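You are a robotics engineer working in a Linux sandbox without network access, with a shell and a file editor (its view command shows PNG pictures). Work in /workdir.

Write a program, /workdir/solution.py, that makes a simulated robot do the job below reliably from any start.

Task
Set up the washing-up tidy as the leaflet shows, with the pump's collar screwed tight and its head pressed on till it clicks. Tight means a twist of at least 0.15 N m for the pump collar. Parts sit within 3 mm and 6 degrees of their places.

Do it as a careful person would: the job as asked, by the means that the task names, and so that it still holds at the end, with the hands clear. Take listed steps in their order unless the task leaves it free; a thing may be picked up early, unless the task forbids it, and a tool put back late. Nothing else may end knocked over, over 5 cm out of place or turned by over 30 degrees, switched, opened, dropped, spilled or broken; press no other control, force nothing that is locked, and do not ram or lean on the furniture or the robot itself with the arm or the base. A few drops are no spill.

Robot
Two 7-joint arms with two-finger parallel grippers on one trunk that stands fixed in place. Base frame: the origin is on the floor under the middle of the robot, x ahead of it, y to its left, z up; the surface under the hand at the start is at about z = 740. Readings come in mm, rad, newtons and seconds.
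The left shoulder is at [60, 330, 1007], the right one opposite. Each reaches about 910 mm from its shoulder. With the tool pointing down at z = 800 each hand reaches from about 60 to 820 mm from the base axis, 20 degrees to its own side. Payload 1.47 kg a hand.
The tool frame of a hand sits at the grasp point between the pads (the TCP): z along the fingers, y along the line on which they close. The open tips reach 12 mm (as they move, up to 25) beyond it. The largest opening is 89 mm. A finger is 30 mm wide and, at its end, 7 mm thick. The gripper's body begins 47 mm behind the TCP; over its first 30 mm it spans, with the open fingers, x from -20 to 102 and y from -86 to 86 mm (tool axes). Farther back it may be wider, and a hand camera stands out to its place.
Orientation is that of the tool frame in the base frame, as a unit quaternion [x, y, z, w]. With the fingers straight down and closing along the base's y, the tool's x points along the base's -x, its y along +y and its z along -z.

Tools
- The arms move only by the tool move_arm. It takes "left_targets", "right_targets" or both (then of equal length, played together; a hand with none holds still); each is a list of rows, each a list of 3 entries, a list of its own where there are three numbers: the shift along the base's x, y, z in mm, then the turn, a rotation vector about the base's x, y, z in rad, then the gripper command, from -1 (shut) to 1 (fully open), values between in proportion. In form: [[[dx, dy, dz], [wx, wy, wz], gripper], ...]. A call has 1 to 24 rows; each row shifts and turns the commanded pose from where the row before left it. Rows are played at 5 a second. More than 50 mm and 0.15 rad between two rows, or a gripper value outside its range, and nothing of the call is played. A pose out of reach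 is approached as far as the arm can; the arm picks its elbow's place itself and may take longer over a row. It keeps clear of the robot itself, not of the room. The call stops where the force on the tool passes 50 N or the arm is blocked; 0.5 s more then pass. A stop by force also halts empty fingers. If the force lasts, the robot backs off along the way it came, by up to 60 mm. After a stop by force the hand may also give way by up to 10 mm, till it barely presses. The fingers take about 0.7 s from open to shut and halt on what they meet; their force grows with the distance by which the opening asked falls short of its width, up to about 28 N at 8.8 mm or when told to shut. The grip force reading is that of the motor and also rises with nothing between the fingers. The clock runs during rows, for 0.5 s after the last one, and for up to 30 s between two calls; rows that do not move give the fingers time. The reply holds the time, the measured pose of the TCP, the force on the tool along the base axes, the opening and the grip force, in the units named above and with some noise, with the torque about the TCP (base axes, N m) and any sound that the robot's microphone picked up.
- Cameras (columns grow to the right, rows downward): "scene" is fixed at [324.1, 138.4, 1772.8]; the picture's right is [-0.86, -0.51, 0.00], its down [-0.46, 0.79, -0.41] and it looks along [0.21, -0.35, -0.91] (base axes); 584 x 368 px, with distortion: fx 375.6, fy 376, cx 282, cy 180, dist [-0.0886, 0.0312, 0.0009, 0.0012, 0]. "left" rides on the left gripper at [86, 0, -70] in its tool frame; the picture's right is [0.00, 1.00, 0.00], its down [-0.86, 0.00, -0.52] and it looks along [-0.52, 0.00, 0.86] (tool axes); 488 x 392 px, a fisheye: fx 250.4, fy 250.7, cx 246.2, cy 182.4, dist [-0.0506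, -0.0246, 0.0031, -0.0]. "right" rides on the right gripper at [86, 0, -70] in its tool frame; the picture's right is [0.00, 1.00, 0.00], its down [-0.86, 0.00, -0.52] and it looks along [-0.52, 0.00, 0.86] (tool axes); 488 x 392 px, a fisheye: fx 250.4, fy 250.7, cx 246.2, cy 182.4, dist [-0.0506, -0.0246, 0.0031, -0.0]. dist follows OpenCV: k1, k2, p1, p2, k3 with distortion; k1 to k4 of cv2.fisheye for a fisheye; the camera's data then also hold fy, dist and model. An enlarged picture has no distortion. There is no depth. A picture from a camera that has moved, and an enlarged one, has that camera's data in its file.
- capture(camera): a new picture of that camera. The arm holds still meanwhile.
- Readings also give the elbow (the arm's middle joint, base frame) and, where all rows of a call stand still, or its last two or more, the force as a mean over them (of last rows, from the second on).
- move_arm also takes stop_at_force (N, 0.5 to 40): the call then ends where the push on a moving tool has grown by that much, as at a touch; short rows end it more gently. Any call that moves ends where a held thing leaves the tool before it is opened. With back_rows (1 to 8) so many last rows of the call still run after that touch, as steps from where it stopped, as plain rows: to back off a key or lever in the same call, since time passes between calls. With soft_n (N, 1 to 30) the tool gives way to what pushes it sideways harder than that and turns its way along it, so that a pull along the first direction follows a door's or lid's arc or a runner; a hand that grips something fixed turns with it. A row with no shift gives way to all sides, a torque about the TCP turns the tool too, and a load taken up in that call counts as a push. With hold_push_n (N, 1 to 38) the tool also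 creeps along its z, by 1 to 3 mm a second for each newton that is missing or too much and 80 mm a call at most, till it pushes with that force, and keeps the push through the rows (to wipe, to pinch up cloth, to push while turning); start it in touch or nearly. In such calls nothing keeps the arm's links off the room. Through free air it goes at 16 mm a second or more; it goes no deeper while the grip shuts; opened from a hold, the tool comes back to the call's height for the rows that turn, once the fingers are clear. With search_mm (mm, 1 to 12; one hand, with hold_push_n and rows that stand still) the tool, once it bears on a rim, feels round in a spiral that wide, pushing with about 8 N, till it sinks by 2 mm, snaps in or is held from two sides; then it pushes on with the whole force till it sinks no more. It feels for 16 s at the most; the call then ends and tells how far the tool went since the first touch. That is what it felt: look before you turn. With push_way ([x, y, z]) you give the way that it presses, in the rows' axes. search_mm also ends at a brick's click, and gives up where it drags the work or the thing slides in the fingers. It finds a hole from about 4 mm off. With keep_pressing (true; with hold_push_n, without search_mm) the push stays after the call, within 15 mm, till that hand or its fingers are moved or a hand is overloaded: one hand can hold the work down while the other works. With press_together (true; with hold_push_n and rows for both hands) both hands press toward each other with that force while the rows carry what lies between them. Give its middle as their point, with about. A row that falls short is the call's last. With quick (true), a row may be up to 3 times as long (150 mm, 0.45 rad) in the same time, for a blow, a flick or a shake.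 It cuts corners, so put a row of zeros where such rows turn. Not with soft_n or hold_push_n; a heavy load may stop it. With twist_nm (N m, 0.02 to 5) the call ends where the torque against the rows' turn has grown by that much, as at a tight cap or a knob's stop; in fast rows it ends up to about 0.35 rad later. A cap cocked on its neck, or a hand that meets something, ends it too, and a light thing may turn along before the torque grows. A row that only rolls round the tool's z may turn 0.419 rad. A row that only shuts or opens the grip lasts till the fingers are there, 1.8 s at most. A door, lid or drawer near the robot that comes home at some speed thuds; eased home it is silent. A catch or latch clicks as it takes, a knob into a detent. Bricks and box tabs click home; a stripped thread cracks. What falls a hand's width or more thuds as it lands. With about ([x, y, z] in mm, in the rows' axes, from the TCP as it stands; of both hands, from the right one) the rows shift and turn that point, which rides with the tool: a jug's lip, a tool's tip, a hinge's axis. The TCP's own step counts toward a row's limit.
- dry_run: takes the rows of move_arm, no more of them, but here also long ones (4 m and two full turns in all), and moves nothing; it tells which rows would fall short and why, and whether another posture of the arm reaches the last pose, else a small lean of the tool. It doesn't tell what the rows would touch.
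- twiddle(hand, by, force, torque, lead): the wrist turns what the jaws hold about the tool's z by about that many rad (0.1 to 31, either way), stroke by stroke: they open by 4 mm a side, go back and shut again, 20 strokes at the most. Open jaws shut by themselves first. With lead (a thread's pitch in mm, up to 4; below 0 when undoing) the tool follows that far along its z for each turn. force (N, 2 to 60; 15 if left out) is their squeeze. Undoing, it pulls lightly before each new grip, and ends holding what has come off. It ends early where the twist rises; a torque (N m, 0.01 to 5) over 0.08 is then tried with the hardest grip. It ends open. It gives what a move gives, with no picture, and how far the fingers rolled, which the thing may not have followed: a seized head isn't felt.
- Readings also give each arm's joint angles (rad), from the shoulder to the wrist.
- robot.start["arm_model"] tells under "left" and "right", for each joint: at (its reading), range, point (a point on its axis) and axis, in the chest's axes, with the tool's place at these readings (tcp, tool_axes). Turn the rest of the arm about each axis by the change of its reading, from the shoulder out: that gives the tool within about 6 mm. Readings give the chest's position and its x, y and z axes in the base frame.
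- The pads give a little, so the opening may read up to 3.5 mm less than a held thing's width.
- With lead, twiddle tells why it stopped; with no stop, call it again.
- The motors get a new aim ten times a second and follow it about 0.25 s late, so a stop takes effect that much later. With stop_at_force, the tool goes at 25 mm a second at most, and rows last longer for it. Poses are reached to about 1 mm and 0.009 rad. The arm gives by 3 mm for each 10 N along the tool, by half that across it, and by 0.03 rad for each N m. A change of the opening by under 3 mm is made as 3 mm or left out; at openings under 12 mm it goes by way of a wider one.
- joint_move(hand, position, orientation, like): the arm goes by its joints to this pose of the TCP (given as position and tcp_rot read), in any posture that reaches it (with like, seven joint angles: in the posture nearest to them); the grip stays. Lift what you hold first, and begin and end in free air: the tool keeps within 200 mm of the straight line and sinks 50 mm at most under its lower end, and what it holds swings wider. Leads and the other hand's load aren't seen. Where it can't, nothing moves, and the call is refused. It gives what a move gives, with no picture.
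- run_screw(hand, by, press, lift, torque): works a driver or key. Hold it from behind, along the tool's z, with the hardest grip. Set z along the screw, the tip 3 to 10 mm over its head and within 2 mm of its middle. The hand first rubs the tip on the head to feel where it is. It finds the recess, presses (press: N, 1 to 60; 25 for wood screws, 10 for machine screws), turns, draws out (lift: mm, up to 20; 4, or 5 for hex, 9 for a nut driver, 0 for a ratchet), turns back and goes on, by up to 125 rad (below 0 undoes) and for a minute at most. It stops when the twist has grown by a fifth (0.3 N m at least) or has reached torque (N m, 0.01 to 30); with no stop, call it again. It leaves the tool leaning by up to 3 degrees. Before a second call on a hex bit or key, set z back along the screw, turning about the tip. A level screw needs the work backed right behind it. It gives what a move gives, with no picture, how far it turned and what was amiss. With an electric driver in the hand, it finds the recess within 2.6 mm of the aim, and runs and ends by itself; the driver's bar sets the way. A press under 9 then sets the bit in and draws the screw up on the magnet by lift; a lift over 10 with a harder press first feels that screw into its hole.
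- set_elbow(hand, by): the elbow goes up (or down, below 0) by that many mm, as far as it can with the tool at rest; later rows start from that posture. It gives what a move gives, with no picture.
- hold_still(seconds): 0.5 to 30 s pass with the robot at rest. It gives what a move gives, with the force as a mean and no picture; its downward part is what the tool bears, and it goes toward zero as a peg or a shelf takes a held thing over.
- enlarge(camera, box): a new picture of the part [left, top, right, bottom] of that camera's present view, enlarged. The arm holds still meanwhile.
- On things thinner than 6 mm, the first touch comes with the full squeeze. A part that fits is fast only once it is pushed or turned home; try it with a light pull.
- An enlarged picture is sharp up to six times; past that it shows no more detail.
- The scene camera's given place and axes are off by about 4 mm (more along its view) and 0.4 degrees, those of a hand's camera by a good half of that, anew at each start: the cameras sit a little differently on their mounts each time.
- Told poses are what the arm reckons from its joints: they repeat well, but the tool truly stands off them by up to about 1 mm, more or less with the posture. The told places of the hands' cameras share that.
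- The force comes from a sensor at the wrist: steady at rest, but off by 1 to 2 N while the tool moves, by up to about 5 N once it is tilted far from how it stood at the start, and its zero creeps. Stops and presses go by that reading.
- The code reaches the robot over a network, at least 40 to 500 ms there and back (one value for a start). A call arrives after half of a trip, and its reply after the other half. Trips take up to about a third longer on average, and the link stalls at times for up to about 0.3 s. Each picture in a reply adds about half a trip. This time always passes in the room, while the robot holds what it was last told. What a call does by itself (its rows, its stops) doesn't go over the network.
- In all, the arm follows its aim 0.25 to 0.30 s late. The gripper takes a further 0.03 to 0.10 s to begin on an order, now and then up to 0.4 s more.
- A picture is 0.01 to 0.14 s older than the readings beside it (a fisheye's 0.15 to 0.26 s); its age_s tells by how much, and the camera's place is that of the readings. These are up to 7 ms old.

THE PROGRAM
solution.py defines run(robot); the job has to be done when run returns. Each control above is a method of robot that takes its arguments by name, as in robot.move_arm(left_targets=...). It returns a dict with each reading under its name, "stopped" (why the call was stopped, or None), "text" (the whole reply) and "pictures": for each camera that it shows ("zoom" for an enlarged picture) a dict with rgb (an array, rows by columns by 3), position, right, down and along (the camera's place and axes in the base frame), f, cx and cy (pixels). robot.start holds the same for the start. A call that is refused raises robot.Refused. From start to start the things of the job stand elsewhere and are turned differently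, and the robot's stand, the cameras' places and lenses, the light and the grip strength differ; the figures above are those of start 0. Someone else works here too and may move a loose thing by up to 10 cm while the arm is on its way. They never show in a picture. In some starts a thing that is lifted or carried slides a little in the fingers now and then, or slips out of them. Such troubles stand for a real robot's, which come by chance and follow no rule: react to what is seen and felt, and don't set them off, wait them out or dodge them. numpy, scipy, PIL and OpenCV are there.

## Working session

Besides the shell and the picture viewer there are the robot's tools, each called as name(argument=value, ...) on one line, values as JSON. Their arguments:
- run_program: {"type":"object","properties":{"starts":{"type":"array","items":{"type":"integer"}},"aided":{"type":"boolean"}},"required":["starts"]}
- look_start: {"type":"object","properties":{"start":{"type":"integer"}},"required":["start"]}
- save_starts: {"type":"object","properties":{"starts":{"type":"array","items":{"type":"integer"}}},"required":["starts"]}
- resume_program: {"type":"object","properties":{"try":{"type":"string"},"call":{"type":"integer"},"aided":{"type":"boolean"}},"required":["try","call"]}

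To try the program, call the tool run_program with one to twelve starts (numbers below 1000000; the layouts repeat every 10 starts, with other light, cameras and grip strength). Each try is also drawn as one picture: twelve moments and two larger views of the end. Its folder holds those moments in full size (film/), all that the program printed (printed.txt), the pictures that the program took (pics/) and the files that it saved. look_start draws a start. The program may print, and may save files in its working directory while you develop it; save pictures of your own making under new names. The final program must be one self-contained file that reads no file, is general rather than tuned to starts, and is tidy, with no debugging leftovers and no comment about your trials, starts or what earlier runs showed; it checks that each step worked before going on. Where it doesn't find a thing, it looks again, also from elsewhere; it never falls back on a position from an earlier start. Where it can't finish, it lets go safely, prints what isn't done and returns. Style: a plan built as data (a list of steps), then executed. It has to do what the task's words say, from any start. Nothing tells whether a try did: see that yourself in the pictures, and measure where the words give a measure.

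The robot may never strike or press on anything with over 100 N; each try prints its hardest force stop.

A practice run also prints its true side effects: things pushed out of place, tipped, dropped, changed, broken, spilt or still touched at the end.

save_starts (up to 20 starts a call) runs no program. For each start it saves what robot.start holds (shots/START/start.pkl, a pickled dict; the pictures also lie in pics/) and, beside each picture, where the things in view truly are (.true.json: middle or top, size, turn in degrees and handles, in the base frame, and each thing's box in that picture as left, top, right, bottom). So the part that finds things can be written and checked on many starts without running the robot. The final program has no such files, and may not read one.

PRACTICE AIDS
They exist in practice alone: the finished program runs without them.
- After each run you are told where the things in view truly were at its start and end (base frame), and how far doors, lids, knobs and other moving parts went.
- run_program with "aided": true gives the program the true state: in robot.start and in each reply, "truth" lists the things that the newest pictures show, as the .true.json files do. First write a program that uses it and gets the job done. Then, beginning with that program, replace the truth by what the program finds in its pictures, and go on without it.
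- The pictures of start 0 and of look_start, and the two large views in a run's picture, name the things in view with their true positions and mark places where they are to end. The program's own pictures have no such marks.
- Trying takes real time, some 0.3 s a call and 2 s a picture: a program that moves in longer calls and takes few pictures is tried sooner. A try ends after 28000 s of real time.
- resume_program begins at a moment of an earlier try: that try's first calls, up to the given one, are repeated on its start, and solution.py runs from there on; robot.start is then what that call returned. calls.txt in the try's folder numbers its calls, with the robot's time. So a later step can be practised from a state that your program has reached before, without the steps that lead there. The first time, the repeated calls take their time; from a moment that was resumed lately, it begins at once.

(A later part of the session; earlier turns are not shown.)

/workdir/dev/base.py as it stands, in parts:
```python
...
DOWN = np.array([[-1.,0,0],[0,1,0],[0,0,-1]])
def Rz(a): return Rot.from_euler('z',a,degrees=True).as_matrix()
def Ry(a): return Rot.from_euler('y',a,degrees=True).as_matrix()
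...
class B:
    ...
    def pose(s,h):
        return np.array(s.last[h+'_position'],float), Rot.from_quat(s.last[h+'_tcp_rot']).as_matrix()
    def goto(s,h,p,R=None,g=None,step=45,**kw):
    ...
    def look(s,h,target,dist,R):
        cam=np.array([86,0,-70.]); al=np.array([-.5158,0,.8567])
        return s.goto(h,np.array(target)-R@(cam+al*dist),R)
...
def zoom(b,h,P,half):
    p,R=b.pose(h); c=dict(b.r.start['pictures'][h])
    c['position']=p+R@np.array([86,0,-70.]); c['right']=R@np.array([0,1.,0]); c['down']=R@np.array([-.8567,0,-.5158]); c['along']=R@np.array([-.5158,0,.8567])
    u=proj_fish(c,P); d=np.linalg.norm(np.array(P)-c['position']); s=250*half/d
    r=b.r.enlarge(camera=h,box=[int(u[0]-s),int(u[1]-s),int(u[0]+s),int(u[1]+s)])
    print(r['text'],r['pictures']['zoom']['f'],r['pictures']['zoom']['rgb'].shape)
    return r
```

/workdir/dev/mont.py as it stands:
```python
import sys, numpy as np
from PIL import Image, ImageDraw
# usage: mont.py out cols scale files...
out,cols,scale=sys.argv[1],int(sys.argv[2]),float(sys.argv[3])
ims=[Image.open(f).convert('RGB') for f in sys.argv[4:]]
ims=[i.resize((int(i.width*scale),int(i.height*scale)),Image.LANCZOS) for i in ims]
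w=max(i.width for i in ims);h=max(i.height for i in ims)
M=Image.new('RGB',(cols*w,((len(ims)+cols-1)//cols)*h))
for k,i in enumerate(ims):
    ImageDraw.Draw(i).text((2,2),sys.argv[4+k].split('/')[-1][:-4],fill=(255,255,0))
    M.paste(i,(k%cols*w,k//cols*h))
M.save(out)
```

View /workdir/pics/m.png

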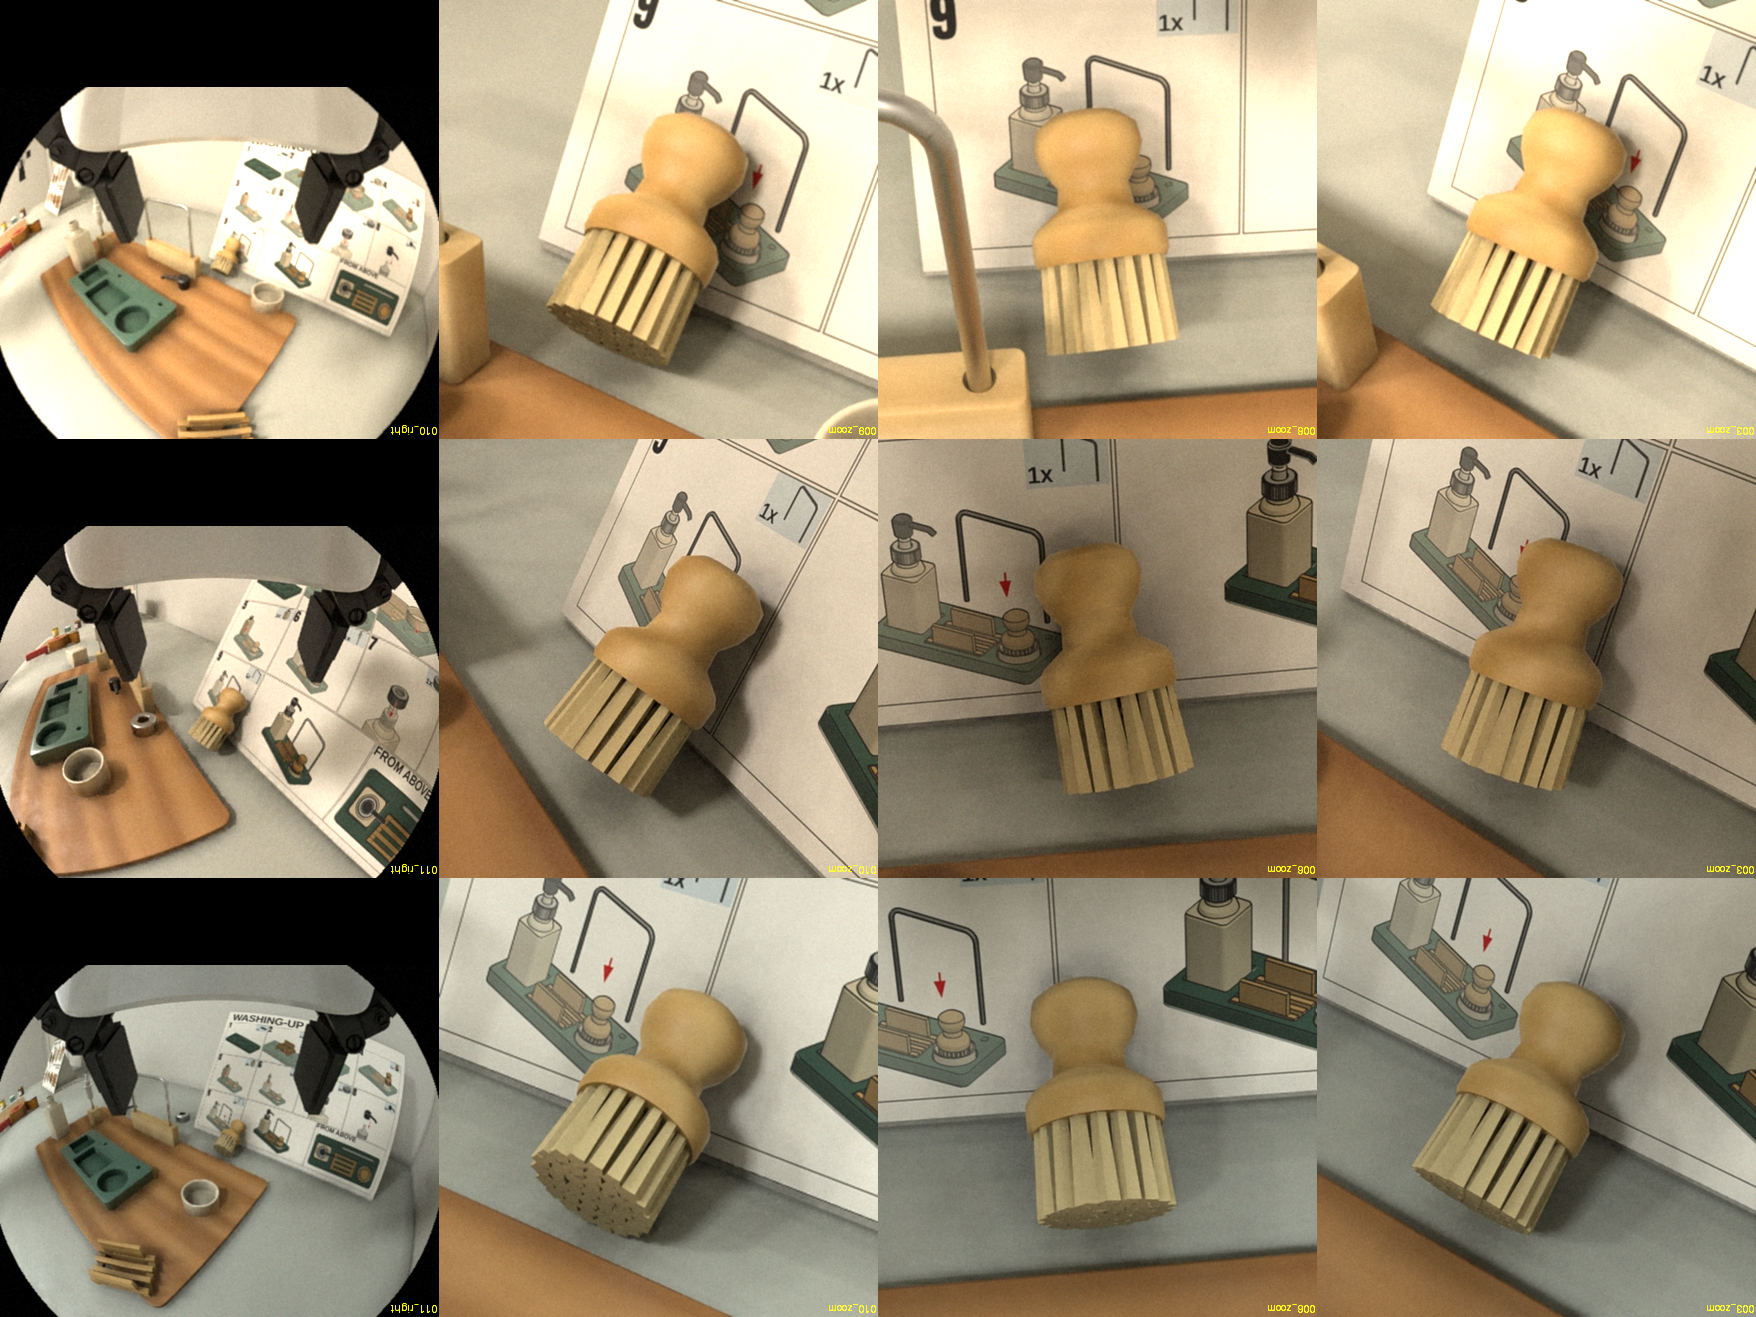

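```bash
cd /workdir; cat dev/base.py > solution.py; cat >> solution.py <<'EOF'
def show(r,skip=('text','pictures','truth')):
    print({k:v for k,v in r.items() if k not in skip and 'left' not in k and 'chest' not in k})
def run(robot):
    b=B(robot)
    r=robot.dry_run(right_targets=[[[100,0,-100],[0,0,0],1],[[400,0,-100],[0,0,0],1],[[-300,0,0],[0,0,1.5],1]]); print(r)
    r=robot.dry_run(right_targets=[[[100,0,-100],[0,0,0],1],[[0,0,0],[0,0,-3.],1],[[0,0,0],[0,0,-2.],1]]); print(r)
    r=robot.joint_move(hand='right',position=[450,-200,950],orientation=[0,1,0,0],like=[0.3,0,0,2,0,1.2,-2.8]); show(r); print(r['text'][-300:]); b.last=r
    r=robot.set_elbow(hand='right',by=200); show(r); b.last=r
    for i in range(3):
        r=robot.move_arm(right_targets=[[[0,0,0],[0,0,0],1]]); print('zero',r['right_position'],r['right_tcp_rot'],r['t'])
    for d in (0.3,0.3,0.3,0.3,1,1,-0.5,-0.5,-0.5,20,-20,40,-40):
        r=robot.move_arm(right_targets=[[[d,0,0],[0,0,0],1]]); print(d,r['right_position'],r['right_tcp_rot'],r['t'], end=' ')
        r=robot.hold_still(seconds=0.5); print(r['right_position'],r['right_tcp_rot'])
    for d in (0.003,0.003,0.003,-0.003,-0.003,0.01):
        r=robot.move_arm(right_targets=[[[0,0,0],[0,d,0],1]]); print(d,r['right_position'],r['right_tcp_rot'],r['t'])
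    b.last=r
    for g in (0.5,0,-0.5,-0.8,-1,1):
        r=robot.move_arm(right_targets=[[[0,0,0],[0,0,0],g]]); print(g,r['right_opening'],r['right_grasp_force'],r['t'])
    # gripper portraits
    b.goto('left',[400,330,1000],DOWN)
    r=robot.joint_move(hand='left',position=[480,150,880],orientation=list(Rot.from_matrix(Rz(-90)@Ry(-59)@DOWN).as_quat())); b.last=r; print(r['left_joint angles'])
    b.goto('right',[480,-170,830+60],DOWN)
    for yaw in (0,-90,-180):
        for g in ((1,0,-1) if yaw==-90 else (1,)):
            b.goto('right',[480,-170,890],Rz(yaw*0.999)@DOWN,g=g)
            b.last=robot.move_arm(right_targets=[[[0,0,0],[0,0,0],g]])
            print(b.last['right_position'],b.last['right_tcp_rot'],b.last['right_opening'])
            zoom(b,'left',[480,-170,900],170)
            zoom(b,'left',[480,-170,890],60)
EOF
```

```text
(no output)
```

run_program(starts=[1], aided=true)

```text
start 1: the program ran to its end; ended at 72 s after 68 calls; force stops 0; side effects: none; picture: runs/007_start1/film.png
truly, at the start (base frame, mm): sponge cradle middle [492.0, -235.0, 771.0], turned 97.0 degrees; brush dish middle [616.0, -205.0, 763.0], turned -90.0 degrees; palm brush middle [698.0, -176.0, 786.0], turned -84.0 degrees; square flask middle [585.0, 205.0, 810.0], turned -5.0 degrees; pump barrel middle [651.0, 195.0, 823.0], turned -90.0 degrees; cloth rail middle [704.0, 0.0, 823.0], turned -90.0 degrees; pump collar middle [742.0, 175.0, 749.0], turned 40.0 degrees; pump head middle [672.0, 29.0, 761.0], turned 88.0 degrees; tidy tray middle [561.0, 10.0, 762.0], turned -90.0 degrees; tidy parts board middle [586.0, 10.0, 767.0], turned -90.0 degrees
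truly, at the end (base frame, mm): sponge cradle middle [492.0, -235.0, 771.0], turned 97.0 degrees; brush dish middle [616.0, -205.0, 763.0], turned -90.0 degrees; palm brush middle [698.0, -176.0, 786.0], turned -84.0 degrees; square flask middle [585.0, 205.0, 810.0], turned -5.0 degrees; pump barrel middle [651.0, 195.0, 823.0], turned -90.0 degrees; cloth rail middle [704.0, 0.0, 823.0], turned -90.0 degrees; pump collar middle [742.0, 175.0, 749.0], turned 40.0 degrees; pump head middle [672.0, 29.0, 761.0], turned 88.0 degrees; tidy tray middle [561.0, 10.0, 762.0], turned -90.0 degrees; tidy parts board middle [586.0, 10.0, 767.0], turned -90.0 degrees; tidy leaflet middle [843.0, -310.0, 873.0], turned -88.0 degrees
-199.6, 949.7] [0.0, 1.0, -0.002, 0.001] 27.9 [451.9, -199.6, 949.8] [0.0, 1.0, -0.002, 0.0]
40 [492.0, -200.4, 950.2] [0.001, 1.0, -0.002, -0.002] 30.1 [491.6, -200.1, 950.1] [0.0, 1.0, -0.002, 0.0]
-40 [451.6, -199.9, 950.0] [0.0, 1.0, -0.002, 0.001] 32.3 [451.9, -200.1, 949.9] [0.0, 1.0, -0.002, 0.0]
0.003 [451.9, -200.1, 950.0] [0.0, 1.0, -0.002, 0.0] 34.4
0.003 [452.0, -200.2, 950.0] [0.0, 1.0, 0.002, -0.003] 35.3
0.003 [452.0, -200.2, 950.0] [0.0, 1.0, 0.001, -0.003] 36.2
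-0.003 [452.0, -200.2, 950.0] [0.0, 1.0, 0.002, -0.003] 37.1
-0.003 [452.0, -200.2, 950.0] [0.0, 1.0, 0.002, -0.003] 38.0
0.01 [452.0, -200.1, 949.8] [0.0, 1.0, -0.002, -0.006] 38.9
0.5 66.8 0.1 40.0
0 44.0 0.0 41.1
-0.5 22.0 0.0 42.2
-0.8 8.0 0.2 43.3
-1 0.0 22.4 44.4
1 88.8 0.0 45.9
goto left [ 400  330 1000] err [ 0.3 -0.4 -0.3] 0.0 [0.525, -0.518, -0.44, 2.382, -0.225, 1.243, -2.93] []
[0.058, 0.182, -0.066, 2.323, 1.232, 1.155, 0.707]
goto right [ 480 -170  890] err [0.2 0.4 0.3] 0.4 [0.339, 0.035, 0.024, 2.234, 0.003, 0.878, -2.779] []
goto right [ 480 -170  890] err [-0.8  0.  -0.3] 0.5 [0.34, 0.024, 0.026, 2.25, -0.003, 0.859, -2.773] []
[479.6, -170.2, 889.8] [0.001, 1.0, 0.001, 0.004] 88.8
2.00 times; it has an f, cx and cy of its own 501.5 (488, 488, 3)
6.68 times; it has an f, cx and cy of its own 1672.6 (488, 488, 3)
goto right [ 480 -170  890] err [-0.6 -0.7 -0.1] 0.2 [0.346, 0.03, 0.017, 2.243, 0.002, 0.867, -1.213] []
[479.3, -170.7, 890.0] [0.705, 0.71, 0.001, 0.0] 88.8
2.01 times; it has an f, cx and cy of its own 504.5 (488, 488, 3)
6.76 times; it has an f, cx and cy of its own 1692.2 (488, 488, 3)
goto right [ 480 -170  890] err [0.4 0.1 0. ] 0.1 [0.346, 0.031, 0.017, 2.239, 0.002, 0.867, -1.21] []
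[480.4, -169.8, 890.1] [0.707, 0.708, 0.001, 0.0] 44.0
2.01 times; it has an f, cx and cy of its own 504.5 (488, 488, 3)
6.76 times; it has an f, cx and cy of its own 1692.2 (488, 488, 3)
goto right [ 480 -170  890] err [ 0.  -0.2  0.2] 0.3 [0.346, 0.033, 0.017, 2.236, -0.002, 0.876, -1.208] []
[479.9, -170.3, 890.1] [0.707, 0.708, -0.002, -0.001] 0.0
2.01 times; it has an f, cx and cy of its own 504.5 (488, 488, 3)
6.76 times; it has an f, cx and cy of its own 1692.2 (488, 488, 3)
goto right [ 480 -170  890] err [-0.3  0.1 -0.4] 0.1 [0.36, 0.031, 0.005, 2.241, -0.003, 0.871, 0.365] []
[479.9, -170.1, 889.5] [1.0, 0.003, 0.0, 0.001] 88.8
2.01 times; it has an f, cx and cy of its own 504.5 (488, 488, 3)
6.76 times; it has an f, cx and cy of its own 1692.2 (488, 488, 3)
```

```bash
cd /workdir; r=$(ls -d runs/* | tail -1); cut -c1-1500 $r/printed.txt; python3 dev/mont.py pics/m.png 4 0.9 $r/pics/*zoom.png;  python3 -c "
from PIL import Image
for n in ('m',): Image.open('/workdir/pics/%s.png'%n).rotate(180).point(lambda v:min(255,int(v*1.5))).save('/workdir/pics/%s.png'%n)"
```

```text
{'stopped': None, 'text': 'right hand would fall short: row 2, 3 (row 2: the arm is stretched; short by 109.0 mm and 0.0 rad; another posture of the arm reaches the last pose)', 'right hand would fall short': 'row 2, 3 (row 2: the arm is stretched; short by 109.0 mm and 0.0 rad; another posture of the arm reaches the last pose)', 'truth': [{'name': 'sponge cradle', 'centre': [492.0, -235.0, 771.0], 'size': [82.0, 54.0, 42.0], 'yaw': 97.0, 'tilt': 0, 'foot_top_z': [750.0, 792.0]}, {'name': 'brush dish', 'centre': [616.0, -205.0, 763.0], 'size': [54.0, 54.0, 26.0], 'yaw': -90.0, 'tilt': 0, 'foot_top_z': [750.0, 776.0]}, {'name': 'palm brush', 'centre': [698.0, -176.0, 786.0], 'size': [42.0, 42.0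, 72.0], 'yaw': -84.0, 'tilt': 0, 'foot_top_z': [750.0, 822.0]}, {'name': 'square flask', 'centre': [585.0, 205.0, 810.0], 'size': [52.0, 52.0, 120.0], 'yaw': -5.0, 'tilt': 0, 'foot_top_z': [750.0, 870.0]}, {'name': 'pump barrel', 'centre': [651.0, 195.0, 823.0], 'size': [26.0, 26.0, 139.0], 'yaw': -90.0, 'tilt': 0, 'foot_top_z': [754.0, 893.0]}, {'name': 'cloth rail', 'centre': [704.0, 0.0, 823.0], 'size': [128.0, 6.0, 139.0], 'yaw': -90.0, 'tilt': 0, 'foot_top_z': [754.0, 893.0]}, {'name': 'pump collar', 'centre': [742.0, 175.0, 749.0], 'size': [36.0, 36.0, 18.0], 'yaw': 40.0, 'tilt': 0, 'foot_top_z': [740.0, 758.0]}, {'name': 'pump head', 'centre': [672.0, 29.0, 761.0], 'size': [59.0, 24.0, 22.0], 'yaw': 88.0, 'tilt': 0, 'foot_top_z': [750.0, 772.0]}, {'name': 'tidy tray', 'centre': [
{'stopped': None, 'text': 'every row is in reach', 'every row is in reach': '', 'truth': [{'name': 'sponge cradle', 'centre': [492.0, -235.0, 771.0], 'size': [82.0, 54.0, 42.0], 'yaw': 97.0, 'tilt': 0, 'foot_top_z': [750.0, 792.0]}, {'name': 'brush dish', 'centre': [616.0, -205.0, 763.0], 'size': [54.0, 54.0, 26.0], 'yaw': -90.0, 'tilt': 0, 'foot_top_z': [750.0, 776.0]}, {'name': 'palm brush', 'centre': [698.0, -176.0, 786.0], 'size': [42.0, 42.0, 72.0], 'yaw': -84.0, 'tilt': 0, 'foot_top_z': [750.0, 822.0]}, {'name': 'square flask', 'centre': [585.0, 205.0, 810.0], 'size': [52.0, 52.0, 120.0], 'yaw': -5.0, 'tilt': 0, 'foot_top_z': [750.0, 870.0]}, {'name': 'pump barrel', 'centre': [651.0, 195.0, 823.0], 'size': [26.0, 26.0, 139.0], 'yaw': -90.0, 'tilt': 0, 'foot_top_z': [754.0, 893.0]}, {'name': 'cloth rail', 'centre': [704.0, 0.0, 823.0], 'size': [128.0, 6.0, 139.0], 'yaw': -90.0, 'tilt': 0, 'foot_top_z': [754.0, 893.0]}, {'name': 'pump collar', 'centre': [742.0, 175.0, 749.0], 'size':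 [36.0, 36.0, 18.0], 'yaw': 40.0, 'tilt': 0, 'foot_top_z': [740.0, 758.0]}, {'name': 'pump head', 'centre': [672.0, 29.0, 761.0], 'size': [59.0, 24.0, 22.0], 'yaw': 88.0, 'tilt': 0, 'foot_top_z': [750.0, 772.0]}, {'name': 'tidy tray', 'centre': [561.0, 10.0, 762.0], 'size': [240.0, 104.0, 24.0], 'yaw': -90.0, 'tilt': 0, 'foot_top_z': [750.0, 774.0]}, {'name': 'tidy parts board', 'centre': [586.0, 10.0, 767.0], 'size': [560.0, 270.0, 54.0], 'yaw': -90.0, 'tilt': 0, 'foot_top_z': [740.0, 794.0]}
{'stopped': None, 't': 2.1, 'right_position': [449.6, -200.1, 949.5], 'right_tcp_rot': [0.0, 1.0, -0.002, -0.002], 'right_wrist_force': [0.1, 0.3, 0.0], 'right_torque': [-0.04, 0.01, 0.0], 'right_opening': 88.8, 'right_grasp_force': 0.0, 'right_joint angles': [0.319, -0.171, 0.003, 2.278, -0.003, 1.04, -2.817], 'right_elbow': [61.9, -329.0, 1305.1]}
 [0.1, 0.3, 0.0]
right_torque: [-0.04, 0.01, 0.0]
right_opening: 88.8
right_grasp_force: 0.0
right_joint angles: [0.319, -0.171, 0.003, 2.278, -0.003, 1.04, -2.817]
right_elbow: [61.9, -329.0, 1305.1]
chest position: [-0.0, 0.1, 1006.9]
chest axes: [[1.0, 0.0, 0.0], [0.0, 1.0, 0.0], [0.0, 0.0, 1.0]]
{'stopped': None, 't': 3.1, 'right_position': [449.5, -200.0, 949.9], 'right_tcp_rot': [0.0, 1.0, -0.002, 0.0], 'right_wrist_force': [0.2, 0.2, 0.1], 'right_torque': [-0.03, 0.03, 0.0], 'right_opening': 88.8, 'right_grasp_force': 0.1, 'right_joint angles': [0.319, -0.175, 0.003, 2.279, -0.003, 1.038, -2.815], 'right_elbow': [61.1, -330.1, 1304.9], 'right hand out of reach, approached as far as the arm can': 'row 1'}
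zero [449.5, -200.0, 949.9] [0.0, 1.0, -0.002, 0.0] 4.2
zero [449.5, -200.0, 949.9] [0.0, 1.0, -0.002, 0.0] 5.1
zero [449.5, -200.0, 949.9] [0.0, 1.0, -0.002, 0.0] 6.0
0.3 [449.5, -200.0, 949.9] [0.0, 1.0, -0.002, 0.0] 7.0 [449.5, -200.0, 949.9] [0.0, 1.0, -0.002, 0.0]
0.3 [450.6, -199.6, 950.0] [0.0, 1.0, -0.002, 0.0] 9.0 [450.5, -199.7, 950.0] [0.0, 1.0, -0.002, 0.0]
0.3 [451.3, -200.2, 950.1] [0.0, 1.0, -0.002, 0.0] 11.1 [451.2, -200.1, 950.0] [0.0, 1.0, -0.002, 0.0]
0.3 [451.2, -200.1, 950.0] [0.0, 1.0, -0.002, 0.0] 13.2 [451.2, -200.1, 950.0] [0.0, 1.0, -0.002, 0.0]
1 [452.0, -199.4, 950.0] [0.0, 1.0, -0.002, 0.0] 15.3 [451.9, -199.5, 950.0] [0.0, 1.0, -0.002, 0.0]
1 [453.5, -199.9, 949.7] [0.0, 1.0, -0.002, 0.0] 17.4 [453.4, -199.9, 949.9] [0.0, 1.0, -0.002, 0.0]
-0.5 [452.7, -200.3, 950.0] [0.0, 1.0, -0.002, 0.0] 19.5 [452.8, -200.4, 949.9] [0.0, 1.0, -0.002, 0.0]
-0.5 [452.8, -200.4, 949.9] [0.0, 1.0, -0.002, 0.0] 21.6 [452.8, -200.4, 949.9] [0.0, 1.0, -0.002, 0.0]
-0.5 [451.8, -199.4, 950.0] [0.0, 1.0, -0.002, 0.0] 23.7 [451.9, -199.5, 950.0] [0.0, 1.0, -0.002, 0.0]
20 [472.0, -200.1, 950.4] [0.0, 1.0, -0.002, -0.001] 25.9 [471.6, -200.1, 950.2] [0.0, 1.0, -0.002, 0.0]
-20 [451.5, -199.6, 949.7] [0.0, 1.0, -0.002, 0.001] 27.9 [451.9, -199.6, 949.8] [0.0, 1.0, -0.002, 0.0]
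40 [492.0, -200.4, 950.2] [0.001, 1.0, -0.002, -0.002] 30.1 [491.6, -200.1, 950.1] [0.0, 1.0, -0.002, 0.0]
-40 [451.6, -199.9, 950.0] [0.0, 1.0, -0.002, 0.001] 32.3 [451.9, -200.1, 949.9] [0.0, 1.0, -0.002, 0.0]
0.003 [451.9, -200.1, 950.0] [0.0, 1.0, -0.002, 0.0] 34.4
0.003 [452.0, -200.2, 950.0] [0.0, 1.0, 0.002, -0.003] 35.3
0.003 [452.0, -200.2, 950.0] [0.0, 1.0, 0.001, -0.003] 36.2
-0.003 [452.0, -200.2, 950.0] [0.0, 1.0, 0.002, -0.003] 37.1
-0.003 [452.0, -200.2, 950.0] [0.0, 1.0, 0.002, -0.003] 38.0
0.01 [452.0, -200.1, 949.8] [0.0, 1.0, -0.002, -0.006] 38.9
0.5 66.8 0.1 40.0
0 44.0 0.0 41.1
-0.5 22.0 0.0 42.2
-0.8 8.0 0.2 43.3
-1 0.0 22.4 44.4
1 88.8 0.0 45.9
goto left [ 400  330 1000] err [ 0.3 -0.4 -0.3] 0.0 [0.525, -0.518, -0.44, 2.382, -0.225, 1.243, -2.93] []
[0.058, 0.182, -0.066, 2.323, 1.232, 1.155, 0.707]
goto right [ 480 -170  890] err [0.2 0.4 0.3] 0.4 [0.339, 0.035, 0.024, 2.234, 0.003, 0.878, -2.779] []
goto right [ 480 -170  890] err [-0.8  0.  -0.3] 0.5 [0.34, 0.024, 0.026, 2.25, -0.003, 0.859, -2.773] []
[479.6, -170.2, 889.8] [0.001, 1.0, 0.001, 0.004] 88.8
2.00 times; it has an f, cx and cy of its own 501.5 (488, 488, 3)
6.68 times; it has an f, cx and cy of its own 1672.6 (488, 488, 3)
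goto right [ 480 -170  890] err [-0.6 -0.7 -0.1] 0.2 [0.346, 0.03, 0.017, 2.243, 0.002, 0.867, -1.213] []
[479.3, -170.7, 890.0] [0.705, 0.71, 0.001, 0.0] 88.8
2.01 times; it has an f, cx and cy of its own 504.5 (488, 488, 3)
6.76 times; it has an f, cx and cy of its own 1692.2 (488, 488, 3)
goto right [ 480 -170  890] err [0.4 0.1 0. ] 0.1 [0.346, 0.031, 0.017, 2.239, 0.002, 0.867, -1.21] []
[480.4, -169.8, 890.1] [0.707, 0.708, 0.001, 0.0] 44.0
2.01 times; it has an f, cx and cy of its own 504.5 (488, 488, 3)
6.76 times; it has an f, cx and cy of its own 1692.2 (488, 488, 3)
goto right [ 480 -170  890] err [ 0.  -0.2  0.2] 0.3 [0.346, 0.033, 0.017, 2.236, -0.002, 0.876, -1.208] []
[479.9, -170.3, 890.1] [0.707, 0.708, -0.002, -0.001] 0.0
2.01 times; it has an f, cx and cy of its own 504.5 (488, 488, 3)
6.76 times; it has an f, cx and cy of its own 1692.2 (488, 488, 3)
goto right [ 480 -170  890] err [-0.3  0.1 -0.4] 0.1 [0.36, 0.031, 0.005, 2.241, -0.003, 0.871, 0.365] []
[479.9, -170.1, 889.5] [1.0, 0.003, 0.0, 0.001] 88.8
2.01 times; it has an f, cx and cy of its own 504.5 (488, 488, 3)
6.76 times; it has an f, cx and cy of its own 1692.2 (488, 488, 3)
```

View /workdir/pics/m.png

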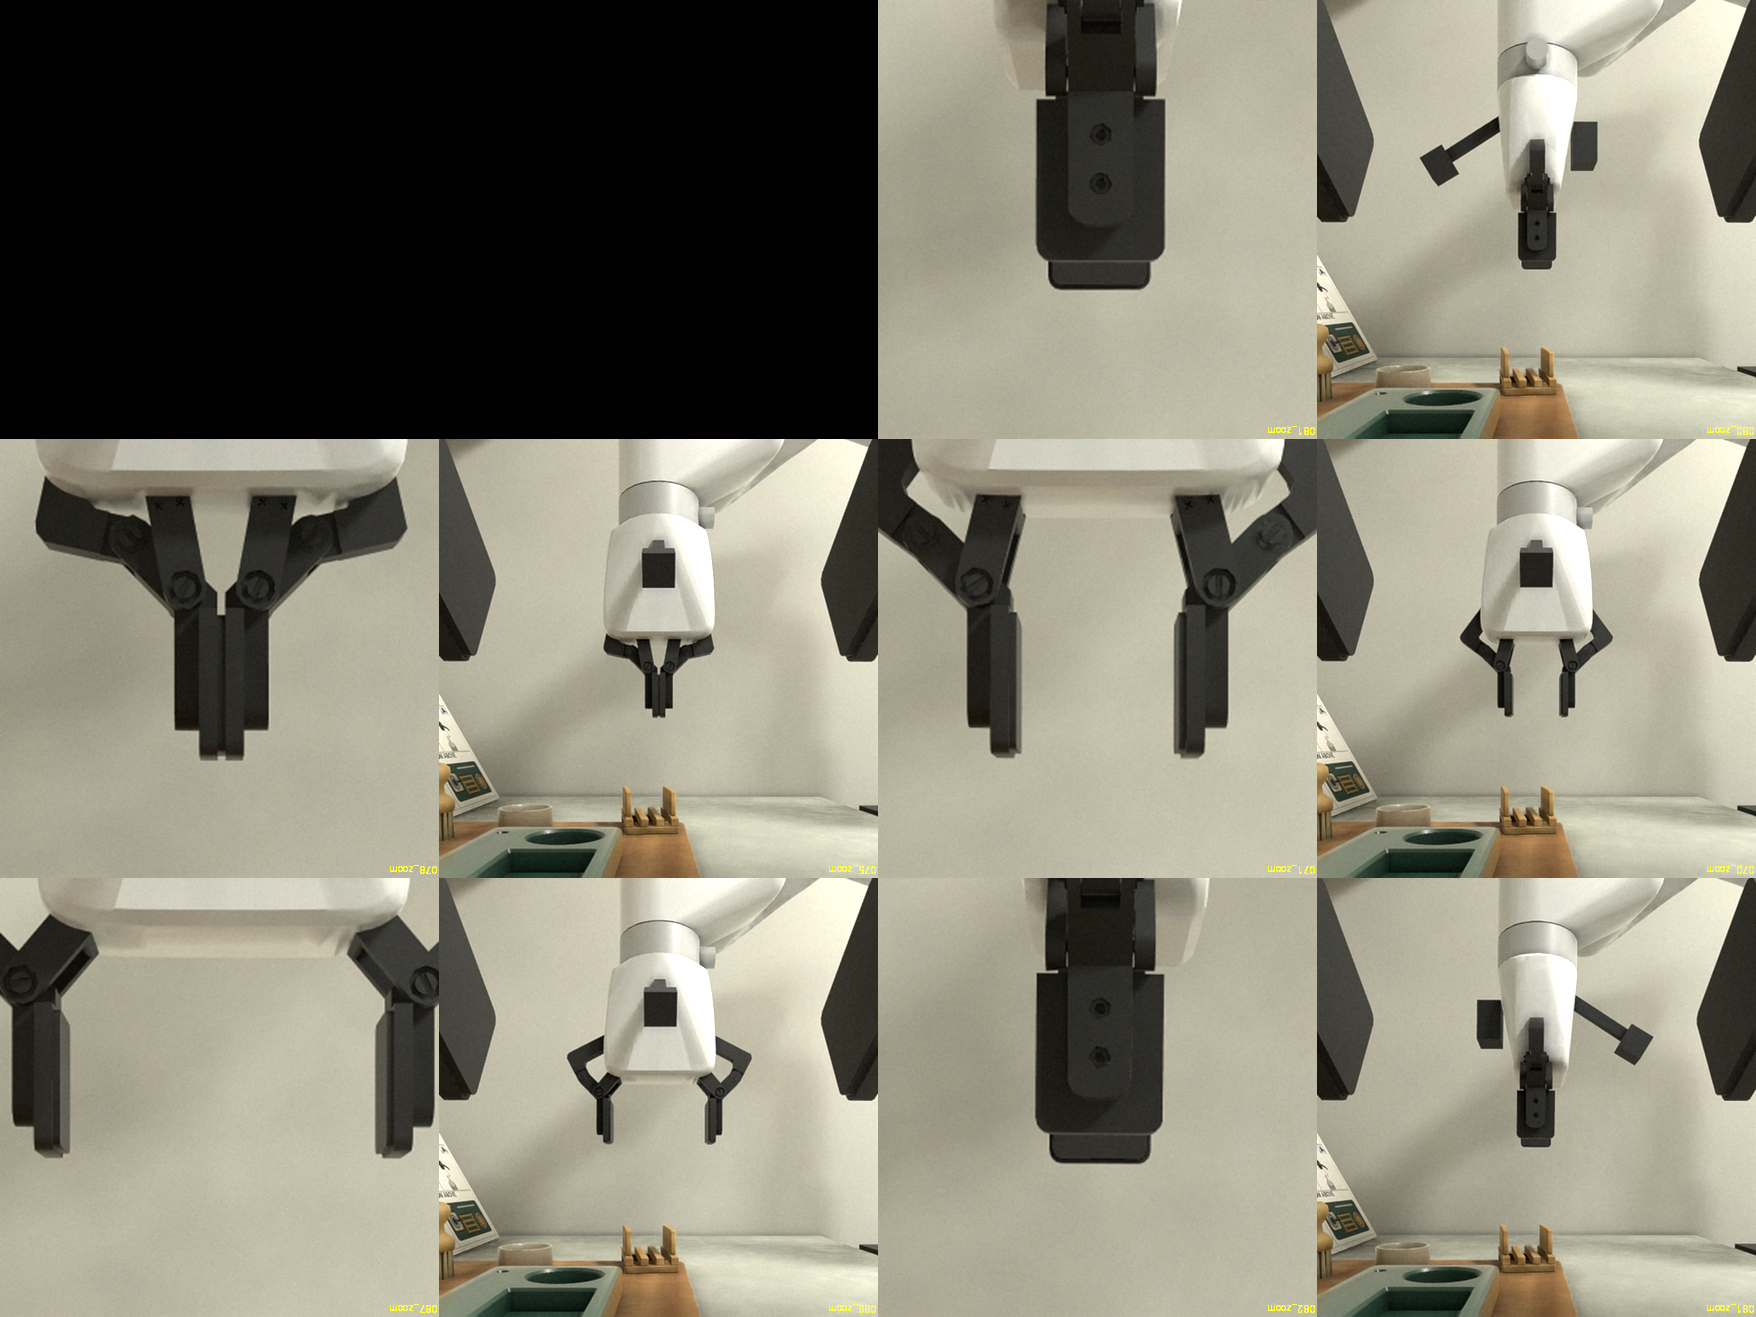

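```bash
cd /workdir; cat > dev/rect.py <<'EOF'
import numpy as np, json, cv2
from PIL import Image
def load(f):
    c=json.load(open(f[:-4]+'.json')); c['rgb']=np.array(Image.open(f).convert('RGB')); return c
def rect(f,o,u,v,ur,vr,s,step=10,gain=1.6):
    c=load(f); o,u,v=map(lambda a:np.array(a,float),(o,u,v))
    U,V=np.meshgrid(np.arange(ur[0],ur[1],1/s),np.arange(vr[1],vr[0],-1/s))
    P=o+U[...,None]*u+V[...,None]*v-np.array(c['position'])
    z=P@np.array(c['along']); x=c['f']*(P@np.array(c['right']))/z+c['cx']; y=c['f']*(P@np.array(c['down']))/z+c['cy']
    im=cv2.remap(c['rgb'],x.astype('f4'),y.astype('f4'),cv2.INTER_CUBIC)
    im=(255*np.clip(im/255.*gain,0,1)**0.7).astype('u1'); ov=im.copy()
    for a in range(int(np.ceil(ur[0]/step))*step,int(ur[1]),step):
        X=int(round((a-ur[0])*s)); cv2.line(ov,(X,0),(X,im.shape[0]),(0,255,255),1); cv2.putText(im,str(a),(X+1,10),0,0.35,(255,0,0),1); cv2.putText(ov,str(a),(X+1,10),0,0.35,(255,0,0),1)
    for a in range(int(np.ceil(vr[0]/step))*step,int(vr[1]),step):
        Y=int(round((vr[1]-a)*s)); cv2.line(ov,(0,Y),(im.shape[1],Y),(0,255,255),1); cv2.putText(im,str(a),(0,Y-2),0,0.35,(255,0,0),1); cv2.putText(ov,str(a),(0,Y-2),0,0.35,(255,0,0),1)
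    return cv2.addWeighted(im,0.72,ov,0.28,0)
def hs(ims,name):
    h=max(i.shape[0] for i in ims)
    Image.fromarray(np.hstack([np.pad(i,((0,h-i.shape[0]),(0,4),(0,0))) for i in ims])).save(name)
EOF
cat > t3.py <<'EOF'
import sys; sys.path.insert(0,'dev')
from rect import *
import glob
fs=sorted(glob.glob('runs/007_start1/pics/*zoom.png'))
o=[480,-170,890]
hs([rect(fs[0],o,[1,0,0],[0,0,1],(-120,80),(-30,200),2.6,20),rect(fs[2],o,[1,0,0],[0,0,1],(-100,100),(-30,200),2.6,20),rect(fs[4],o,[1,0,0],[0,0,1],(-100,100),(-30,200),2.6,20)],'pics/m.png')
o2=[480,-155,890]
hs([rect(fs[1],[480,-170+50,890],[1,0,0],[0,0,1],(-30,30),(-30,60),6,10),rect(fs[5],o2,[1,0,0],[0,0,1],(-55,55),(-30,60),6,10),rect(fs[7],o2,[1,0,0],[0,0,1],(-55,55),(-30,60),6,10)],'pics/m2.png')
EOF
python3 t3.py
```

```text
(no output)
```

View /workdir/pics/m.png

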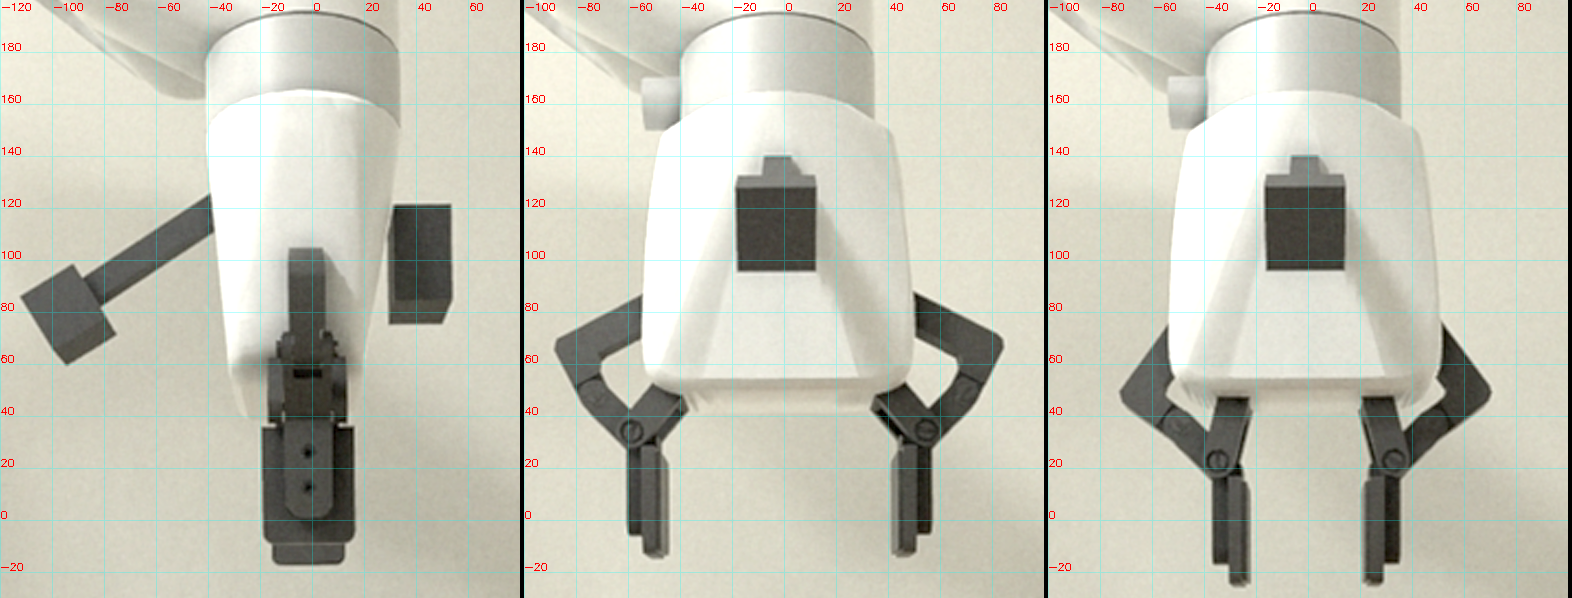

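View /workdir/pics/m2.png

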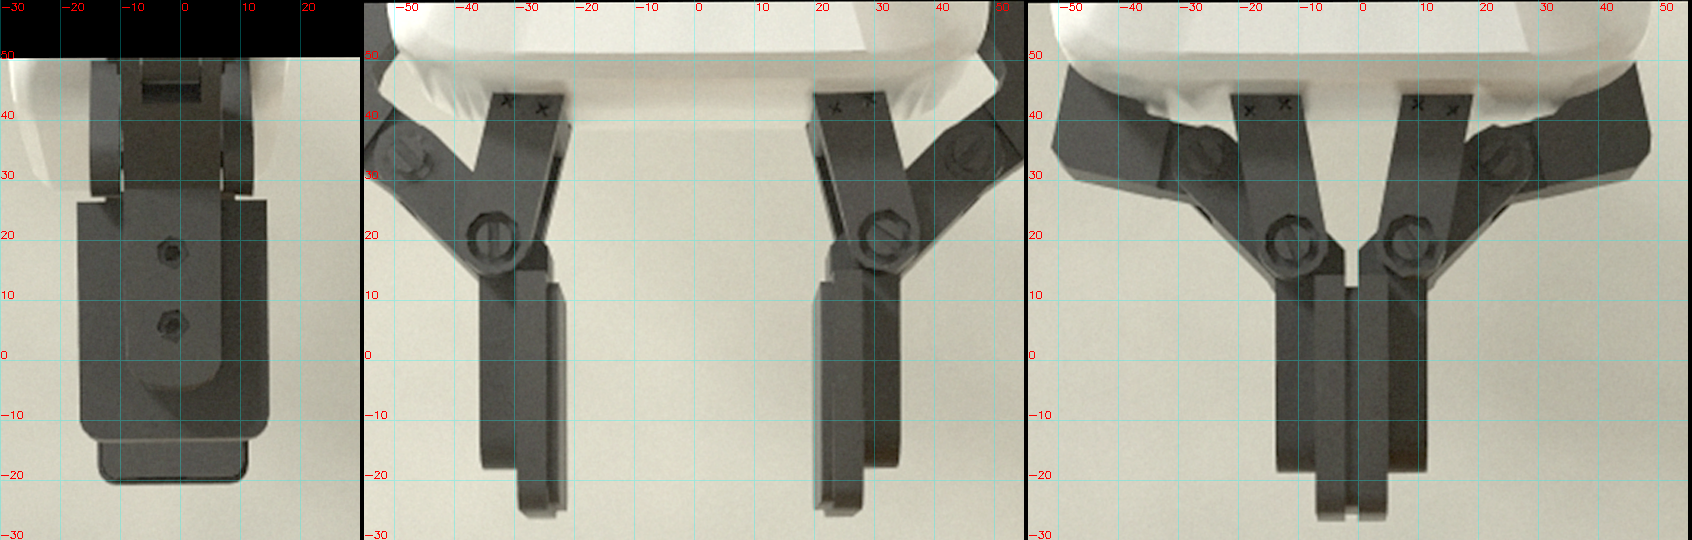

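```bash
cd /workdir; cat dev/base.py > solution.py; cat >> solution.py <<'EOF'
def run(robot):
    b=B(robot); D=[]
    T={t['name']:np.array(t['centre']) for t in robot.start['truth']}
    def snap(tag,h,P,half):
        r=zoom(b,h,P,half); D.append(dict(tag=tag,hand=h,pic=r['pictures']['zoom'],opening=b.last[h+'_opening'],pose=b.pose(h)))
    def jm(h,p,R,like):
        b.last=robot.joint_move(hand=h,position=list(p),orientation=list(Rot.from_matrix(R).as_quat()),like=like)
    b.goto('left',[400,400,1050],DOWN)
    for h,sg in (('right',1),('left',-1)):
        jm(h,[430,-sg*250,1000],DOWN,[0.3,0,0,2,0,1.2,-2.8])
        for g in (1,0,-0.7,1):
            b.last=robot.move_arm(**{h+'_targets':[[[0,0,0],[0,0,0],g]]})
            r=robot.enlarge(camera=h,box=[60,150,430,391]); D.append(dict(tag='fingers',hand=h,pic=r['pictures']['zoom'],opening=b.last[h+'_opening'],pose=b.pose(h)))
        for yaw,tilt,dist in ((0,0,300),(-sg*50,0,260),(-sg*90,-5,240),(-sg*130,10,240),(0,-20,300),(sg*25,-10,280)):
            R=Rz(yaw)@Ry(tilt)@DOWN
            b.look(h,T['tidy tray']+[0,-sg*30,12],dist,R); snap('tray',h,T['tidy tray']+[0,0,12],125)
        names=(('sponge cradle',55),('brush dish',40),('palm brush',45)) if h=='right' else (('square flask',72),('pump barrel',78),('cloth rail',95),('pump collar',30),('pump head',42))
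        for n,half in names:
            views=[(0,-35,300),(-sg*40,-15,260),(sg*20,-5,260)]
            if n=='sponge cradle': views=[(7,-35,260),(-50,-15,260),(-83,-35,260),(0,25,230)]
            if n=='pump barrel': views=[(-35,-40,330),(30,-40,330),(-45,-15,300)]
            if n=='pump collar': views=[(-45,-20,300),(0,-5,330),(-25,-5,300)]
            if n=='pump head': views=[(0,-20,250),(-35,-10,250),(-15,0,250)]
            for yaw,tilt,dist in views:
                R=Rz(yaw)@Ry(tilt)@DOWN
                cam=np.array([86,0,-70.]); al=np.array([-.5158,0,.8567]); p=T[n]-R@(cam+al*dist)
                p0,R0=b.pose(h); b.goto(h,[p0[0],p0[1],max(p0[2],980)]); b.goto(h,[p[0],p[1],max(p[2],980)],R)
                b.goto(h,p,R); snap(n,h,T[n],half)
        p0,R0=b.pose(h); b.goto(h,[p0[0],p0[1],max(p0[2],1000)])
        b.goto(h,[400,-sg*380,1050],DOWN)
    pickle.dump((D,T),open('data.pkl','wb'))
EOF
```

```text
(no output)
```

run_program(starts=[1], aided=true)

```text
start 1: the program ran to its end; ended at 178 s after 147 calls; force stops 0; side effects: none; picture: runs/008_start1/film.png
truly, at the start (base frame, mm): sponge cradle middle [492.0, -235.0, 771.0], turned 97.0 degrees; brush dish middle [616.0, -205.0, 763.0], turned -90.0 degrees; palm brush middle [698.0, -176.0, 786.0], turned -84.0 degrees; square flask middle [585.0, 205.0, 810.0], turned -5.0 degrees; pump barrel middle [651.0, 195.0, 823.0], turned -90.0 degrees; cloth rail middle [704.0, 0.0, 823.0], turned -90.0 degrees; pump collar middle [742.0, 175.0, 749.0], turned 40.0 degrees; pump head middle [672.0, 29.0, 761.0], turned 88.0 degrees; tidy tray middle [561.0, 10.0, 762.0], turned -90.0 degrees; tidy parts board middle [586.0, 10.0, 767.0], turned -90.0 degrees
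truly, at the end (base frame, mm): sponge cradle middle [492.0, -235.0, 771.0], turned 97.0 degrees; brush dish middle [616.0, -205.0, 763.0], turned -90.0 degrees; palm brush middle [698.0, -176.0, 786.0], turned -84.0 degrees; square flask middle [585.0, 205.0, 810.0], turned -5.0 degrees; pump barrel middle [651.0, 195.0, 823.0], turned -90.0 degrees; cloth rail middle [704.0, 0.0, 823.0], turned -90.0 degrees; pump collar middle [742.0, 175.0, 749.0], turned 40.0 degrees; pump head middle [672.0, 29.0, 761.0], turned 88.0 degrees; tidy leaflet middle [843.0, -310.0, 873.0], turned -88.0 degrees; tidy tray middle [561.0, 10.0, 762.0], turned -90.0 degrees; tidy parts board middle [586.0, 10.0, 767.0], turned -90.0 degrees
1.1 265.9 980. ] err [  0.  -22.5  -0.3] 2.7 [2.278, -1.581, -1.089, 1.691, -1.545, 1.728, -3.058] []
goto left [651.1 265.9 901.2] err [  0.4 -20.3  73.3] 2.7 [2.295, -1.639, -1.051, 1.7, -1.599, 1.772, -3.061] []
7.27 times; it has an f, cx and cy of its own 1820.5 (488, 488, 3)
goto left [651.5 245.6 980. ] err [-0.2  1.6  0.5] 0.0 [2.283, -1.6, -1.068, 1.689, -1.562, 1.751, -3.063] []
goto left [639.6 175.  980. ] err [ 0.1 -0.3 -0.6] 0.3 [2.578, -1.393, -1.187, 1.443, -1.508, 1.92, -2.224] []
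goto left [639.6 175.  953.6] err [-0.4 -1.   0.9] 0.2 [2.559, -1.45, -1.196, 1.499, -1.546, 1.901, -2.213] []
7.27 times; it has an f, cx and cy of its own 1820.5 (488, 488, 3)
goto left [639.2 174.  980. ] err [-0.3  0.6 -1.2] 0.3 [2.578, -1.403, -1.176, 1.445, -1.511, 1.925, -2.229] []
goto left [665.2 210.8 980. ] err [ 0.3 -0.3  0.7] 0.1 [2.559, -1.415, -1.164, 1.353, -1.531, 1.916, -2.773] []
goto left [665.2 210.8 929.3] err [ 0.1  1.3 -1.3] 0.2 [2.508, -1.504, -1.213, 1.456, -1.578, 1.854, -2.752] []
7.27 times; it has an f, cx and cy of its own 1820.5 (488, 488, 3)
goto left [665.3 212.1 980. ] err [-0.3 -0.7  0.9] 0.0 [2.553, -1.403, -1.176, 1.353, -1.517, 1.908, -2.779] []
goto left [582.3  29.  980. ] err [ 0.5  0.  -0.2] 0.6 [2.73, -1.379, -1.218, 1.712, -1.679, 1.805, -1.859] []
goto left [582.3  29.  881.8] err [-0.3 -0.1  0.2] 0.2 [2.667, -1.511, -1.358, 1.84, -1.798, 1.682, -1.813] []
5.69 times; it has an f, cx and cy of its own 1424.6 (488, 488, 3)
goto left [582.   28.9 980. ] err [0.7 0.6 0.2] 0.0 [2.724, -1.384, -1.215, 1.712, -1.67, 1.801, -1.871] []
goto left [616.8  67.6 980. ] err [-0.9 -0.2 -0.7] 0.6 [2.709, -1.435, -1.171, 1.501, -1.538, 1.815, -2.663] []
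goto left [616.8  67.6 895.5] err [ 0.1 -0.5  0.9] 0.4 [2.655, -1.56, -1.271, 1.616, -1.63, 1.721, -2.63] []
5.69 times; it has an f, cx and cy of its own 1424.6 (488, 488, 3)
goto left [616.9  67.1 980. ] err [0.4 0.5 0.4] 0.1 [2.721, -1.428, -1.175, 1.48, -1.536, 1.824, -2.662] []
goto left [630.5  40.1 980. ] err [ 0.1  0.4 -0.6] 0.5 [3.009, -1.314, -1.285, 1.045, -1.489, 1.951, -2.44] []
goto left [630.5  40.1 905.2] err [-0.3 -0.3  0.5] 0.2 [2.915, -1.454, -1.311, 1.234, -1.545, 1.85, -2.381] []
5.69 times; it has an f, cx and cy of its own 1424.6 (488, 488, 3)
goto left [ 630.2   39.8 1000. ] err [ 0.  -0.4 -1. ] 0.3 [3.028, -1.278, -1.283, 0.997, -1.466, 1.963, -2.461] []
goto left [ 400  380 1050] err [-0.9  0.4  0.3] 0.4 [1.88, -1.609, -0.698, 2.091, -1.073, 2.32, -2.128] []
```

```bash
cd /workdir; r=$(ls -d runs/* | tail -1); ls $r; grep -i stop $r/printed.txt; python3 dev/mont.py pics/m.png 8 0.48 $r/pics/*zoom.png;  python3 -c "
from PIL import Image
for n in ('m',): Image.open('/workdir/pics/%s.png'%n).rotate(180).point(lambda v:min(255,int(v*1.5))).save('/workdir/pics/%s.png'%n)"
```

```text
calls.txt
data.pkl
film
film.png
pics
printed.txt
solution.py
STOP stopped in row 6 (right hand): the arm was blocked; the commanded pose is now the measured one
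STOP stopped in row 3 (right hand): the arm was blocked (forearm on something outside); the commanded pose is now the measured one
STOP stopped in row 4 (right hand): the arm was blocked; the commanded pose is now the measured one
STOP stopped in row 2 (right hand): the arm was blocked; the commanded pose is now the measured one
STOP stopped in row 5 (right hand): the arm was blocked (forearm on something outside); the commanded pose is now the measured one
```

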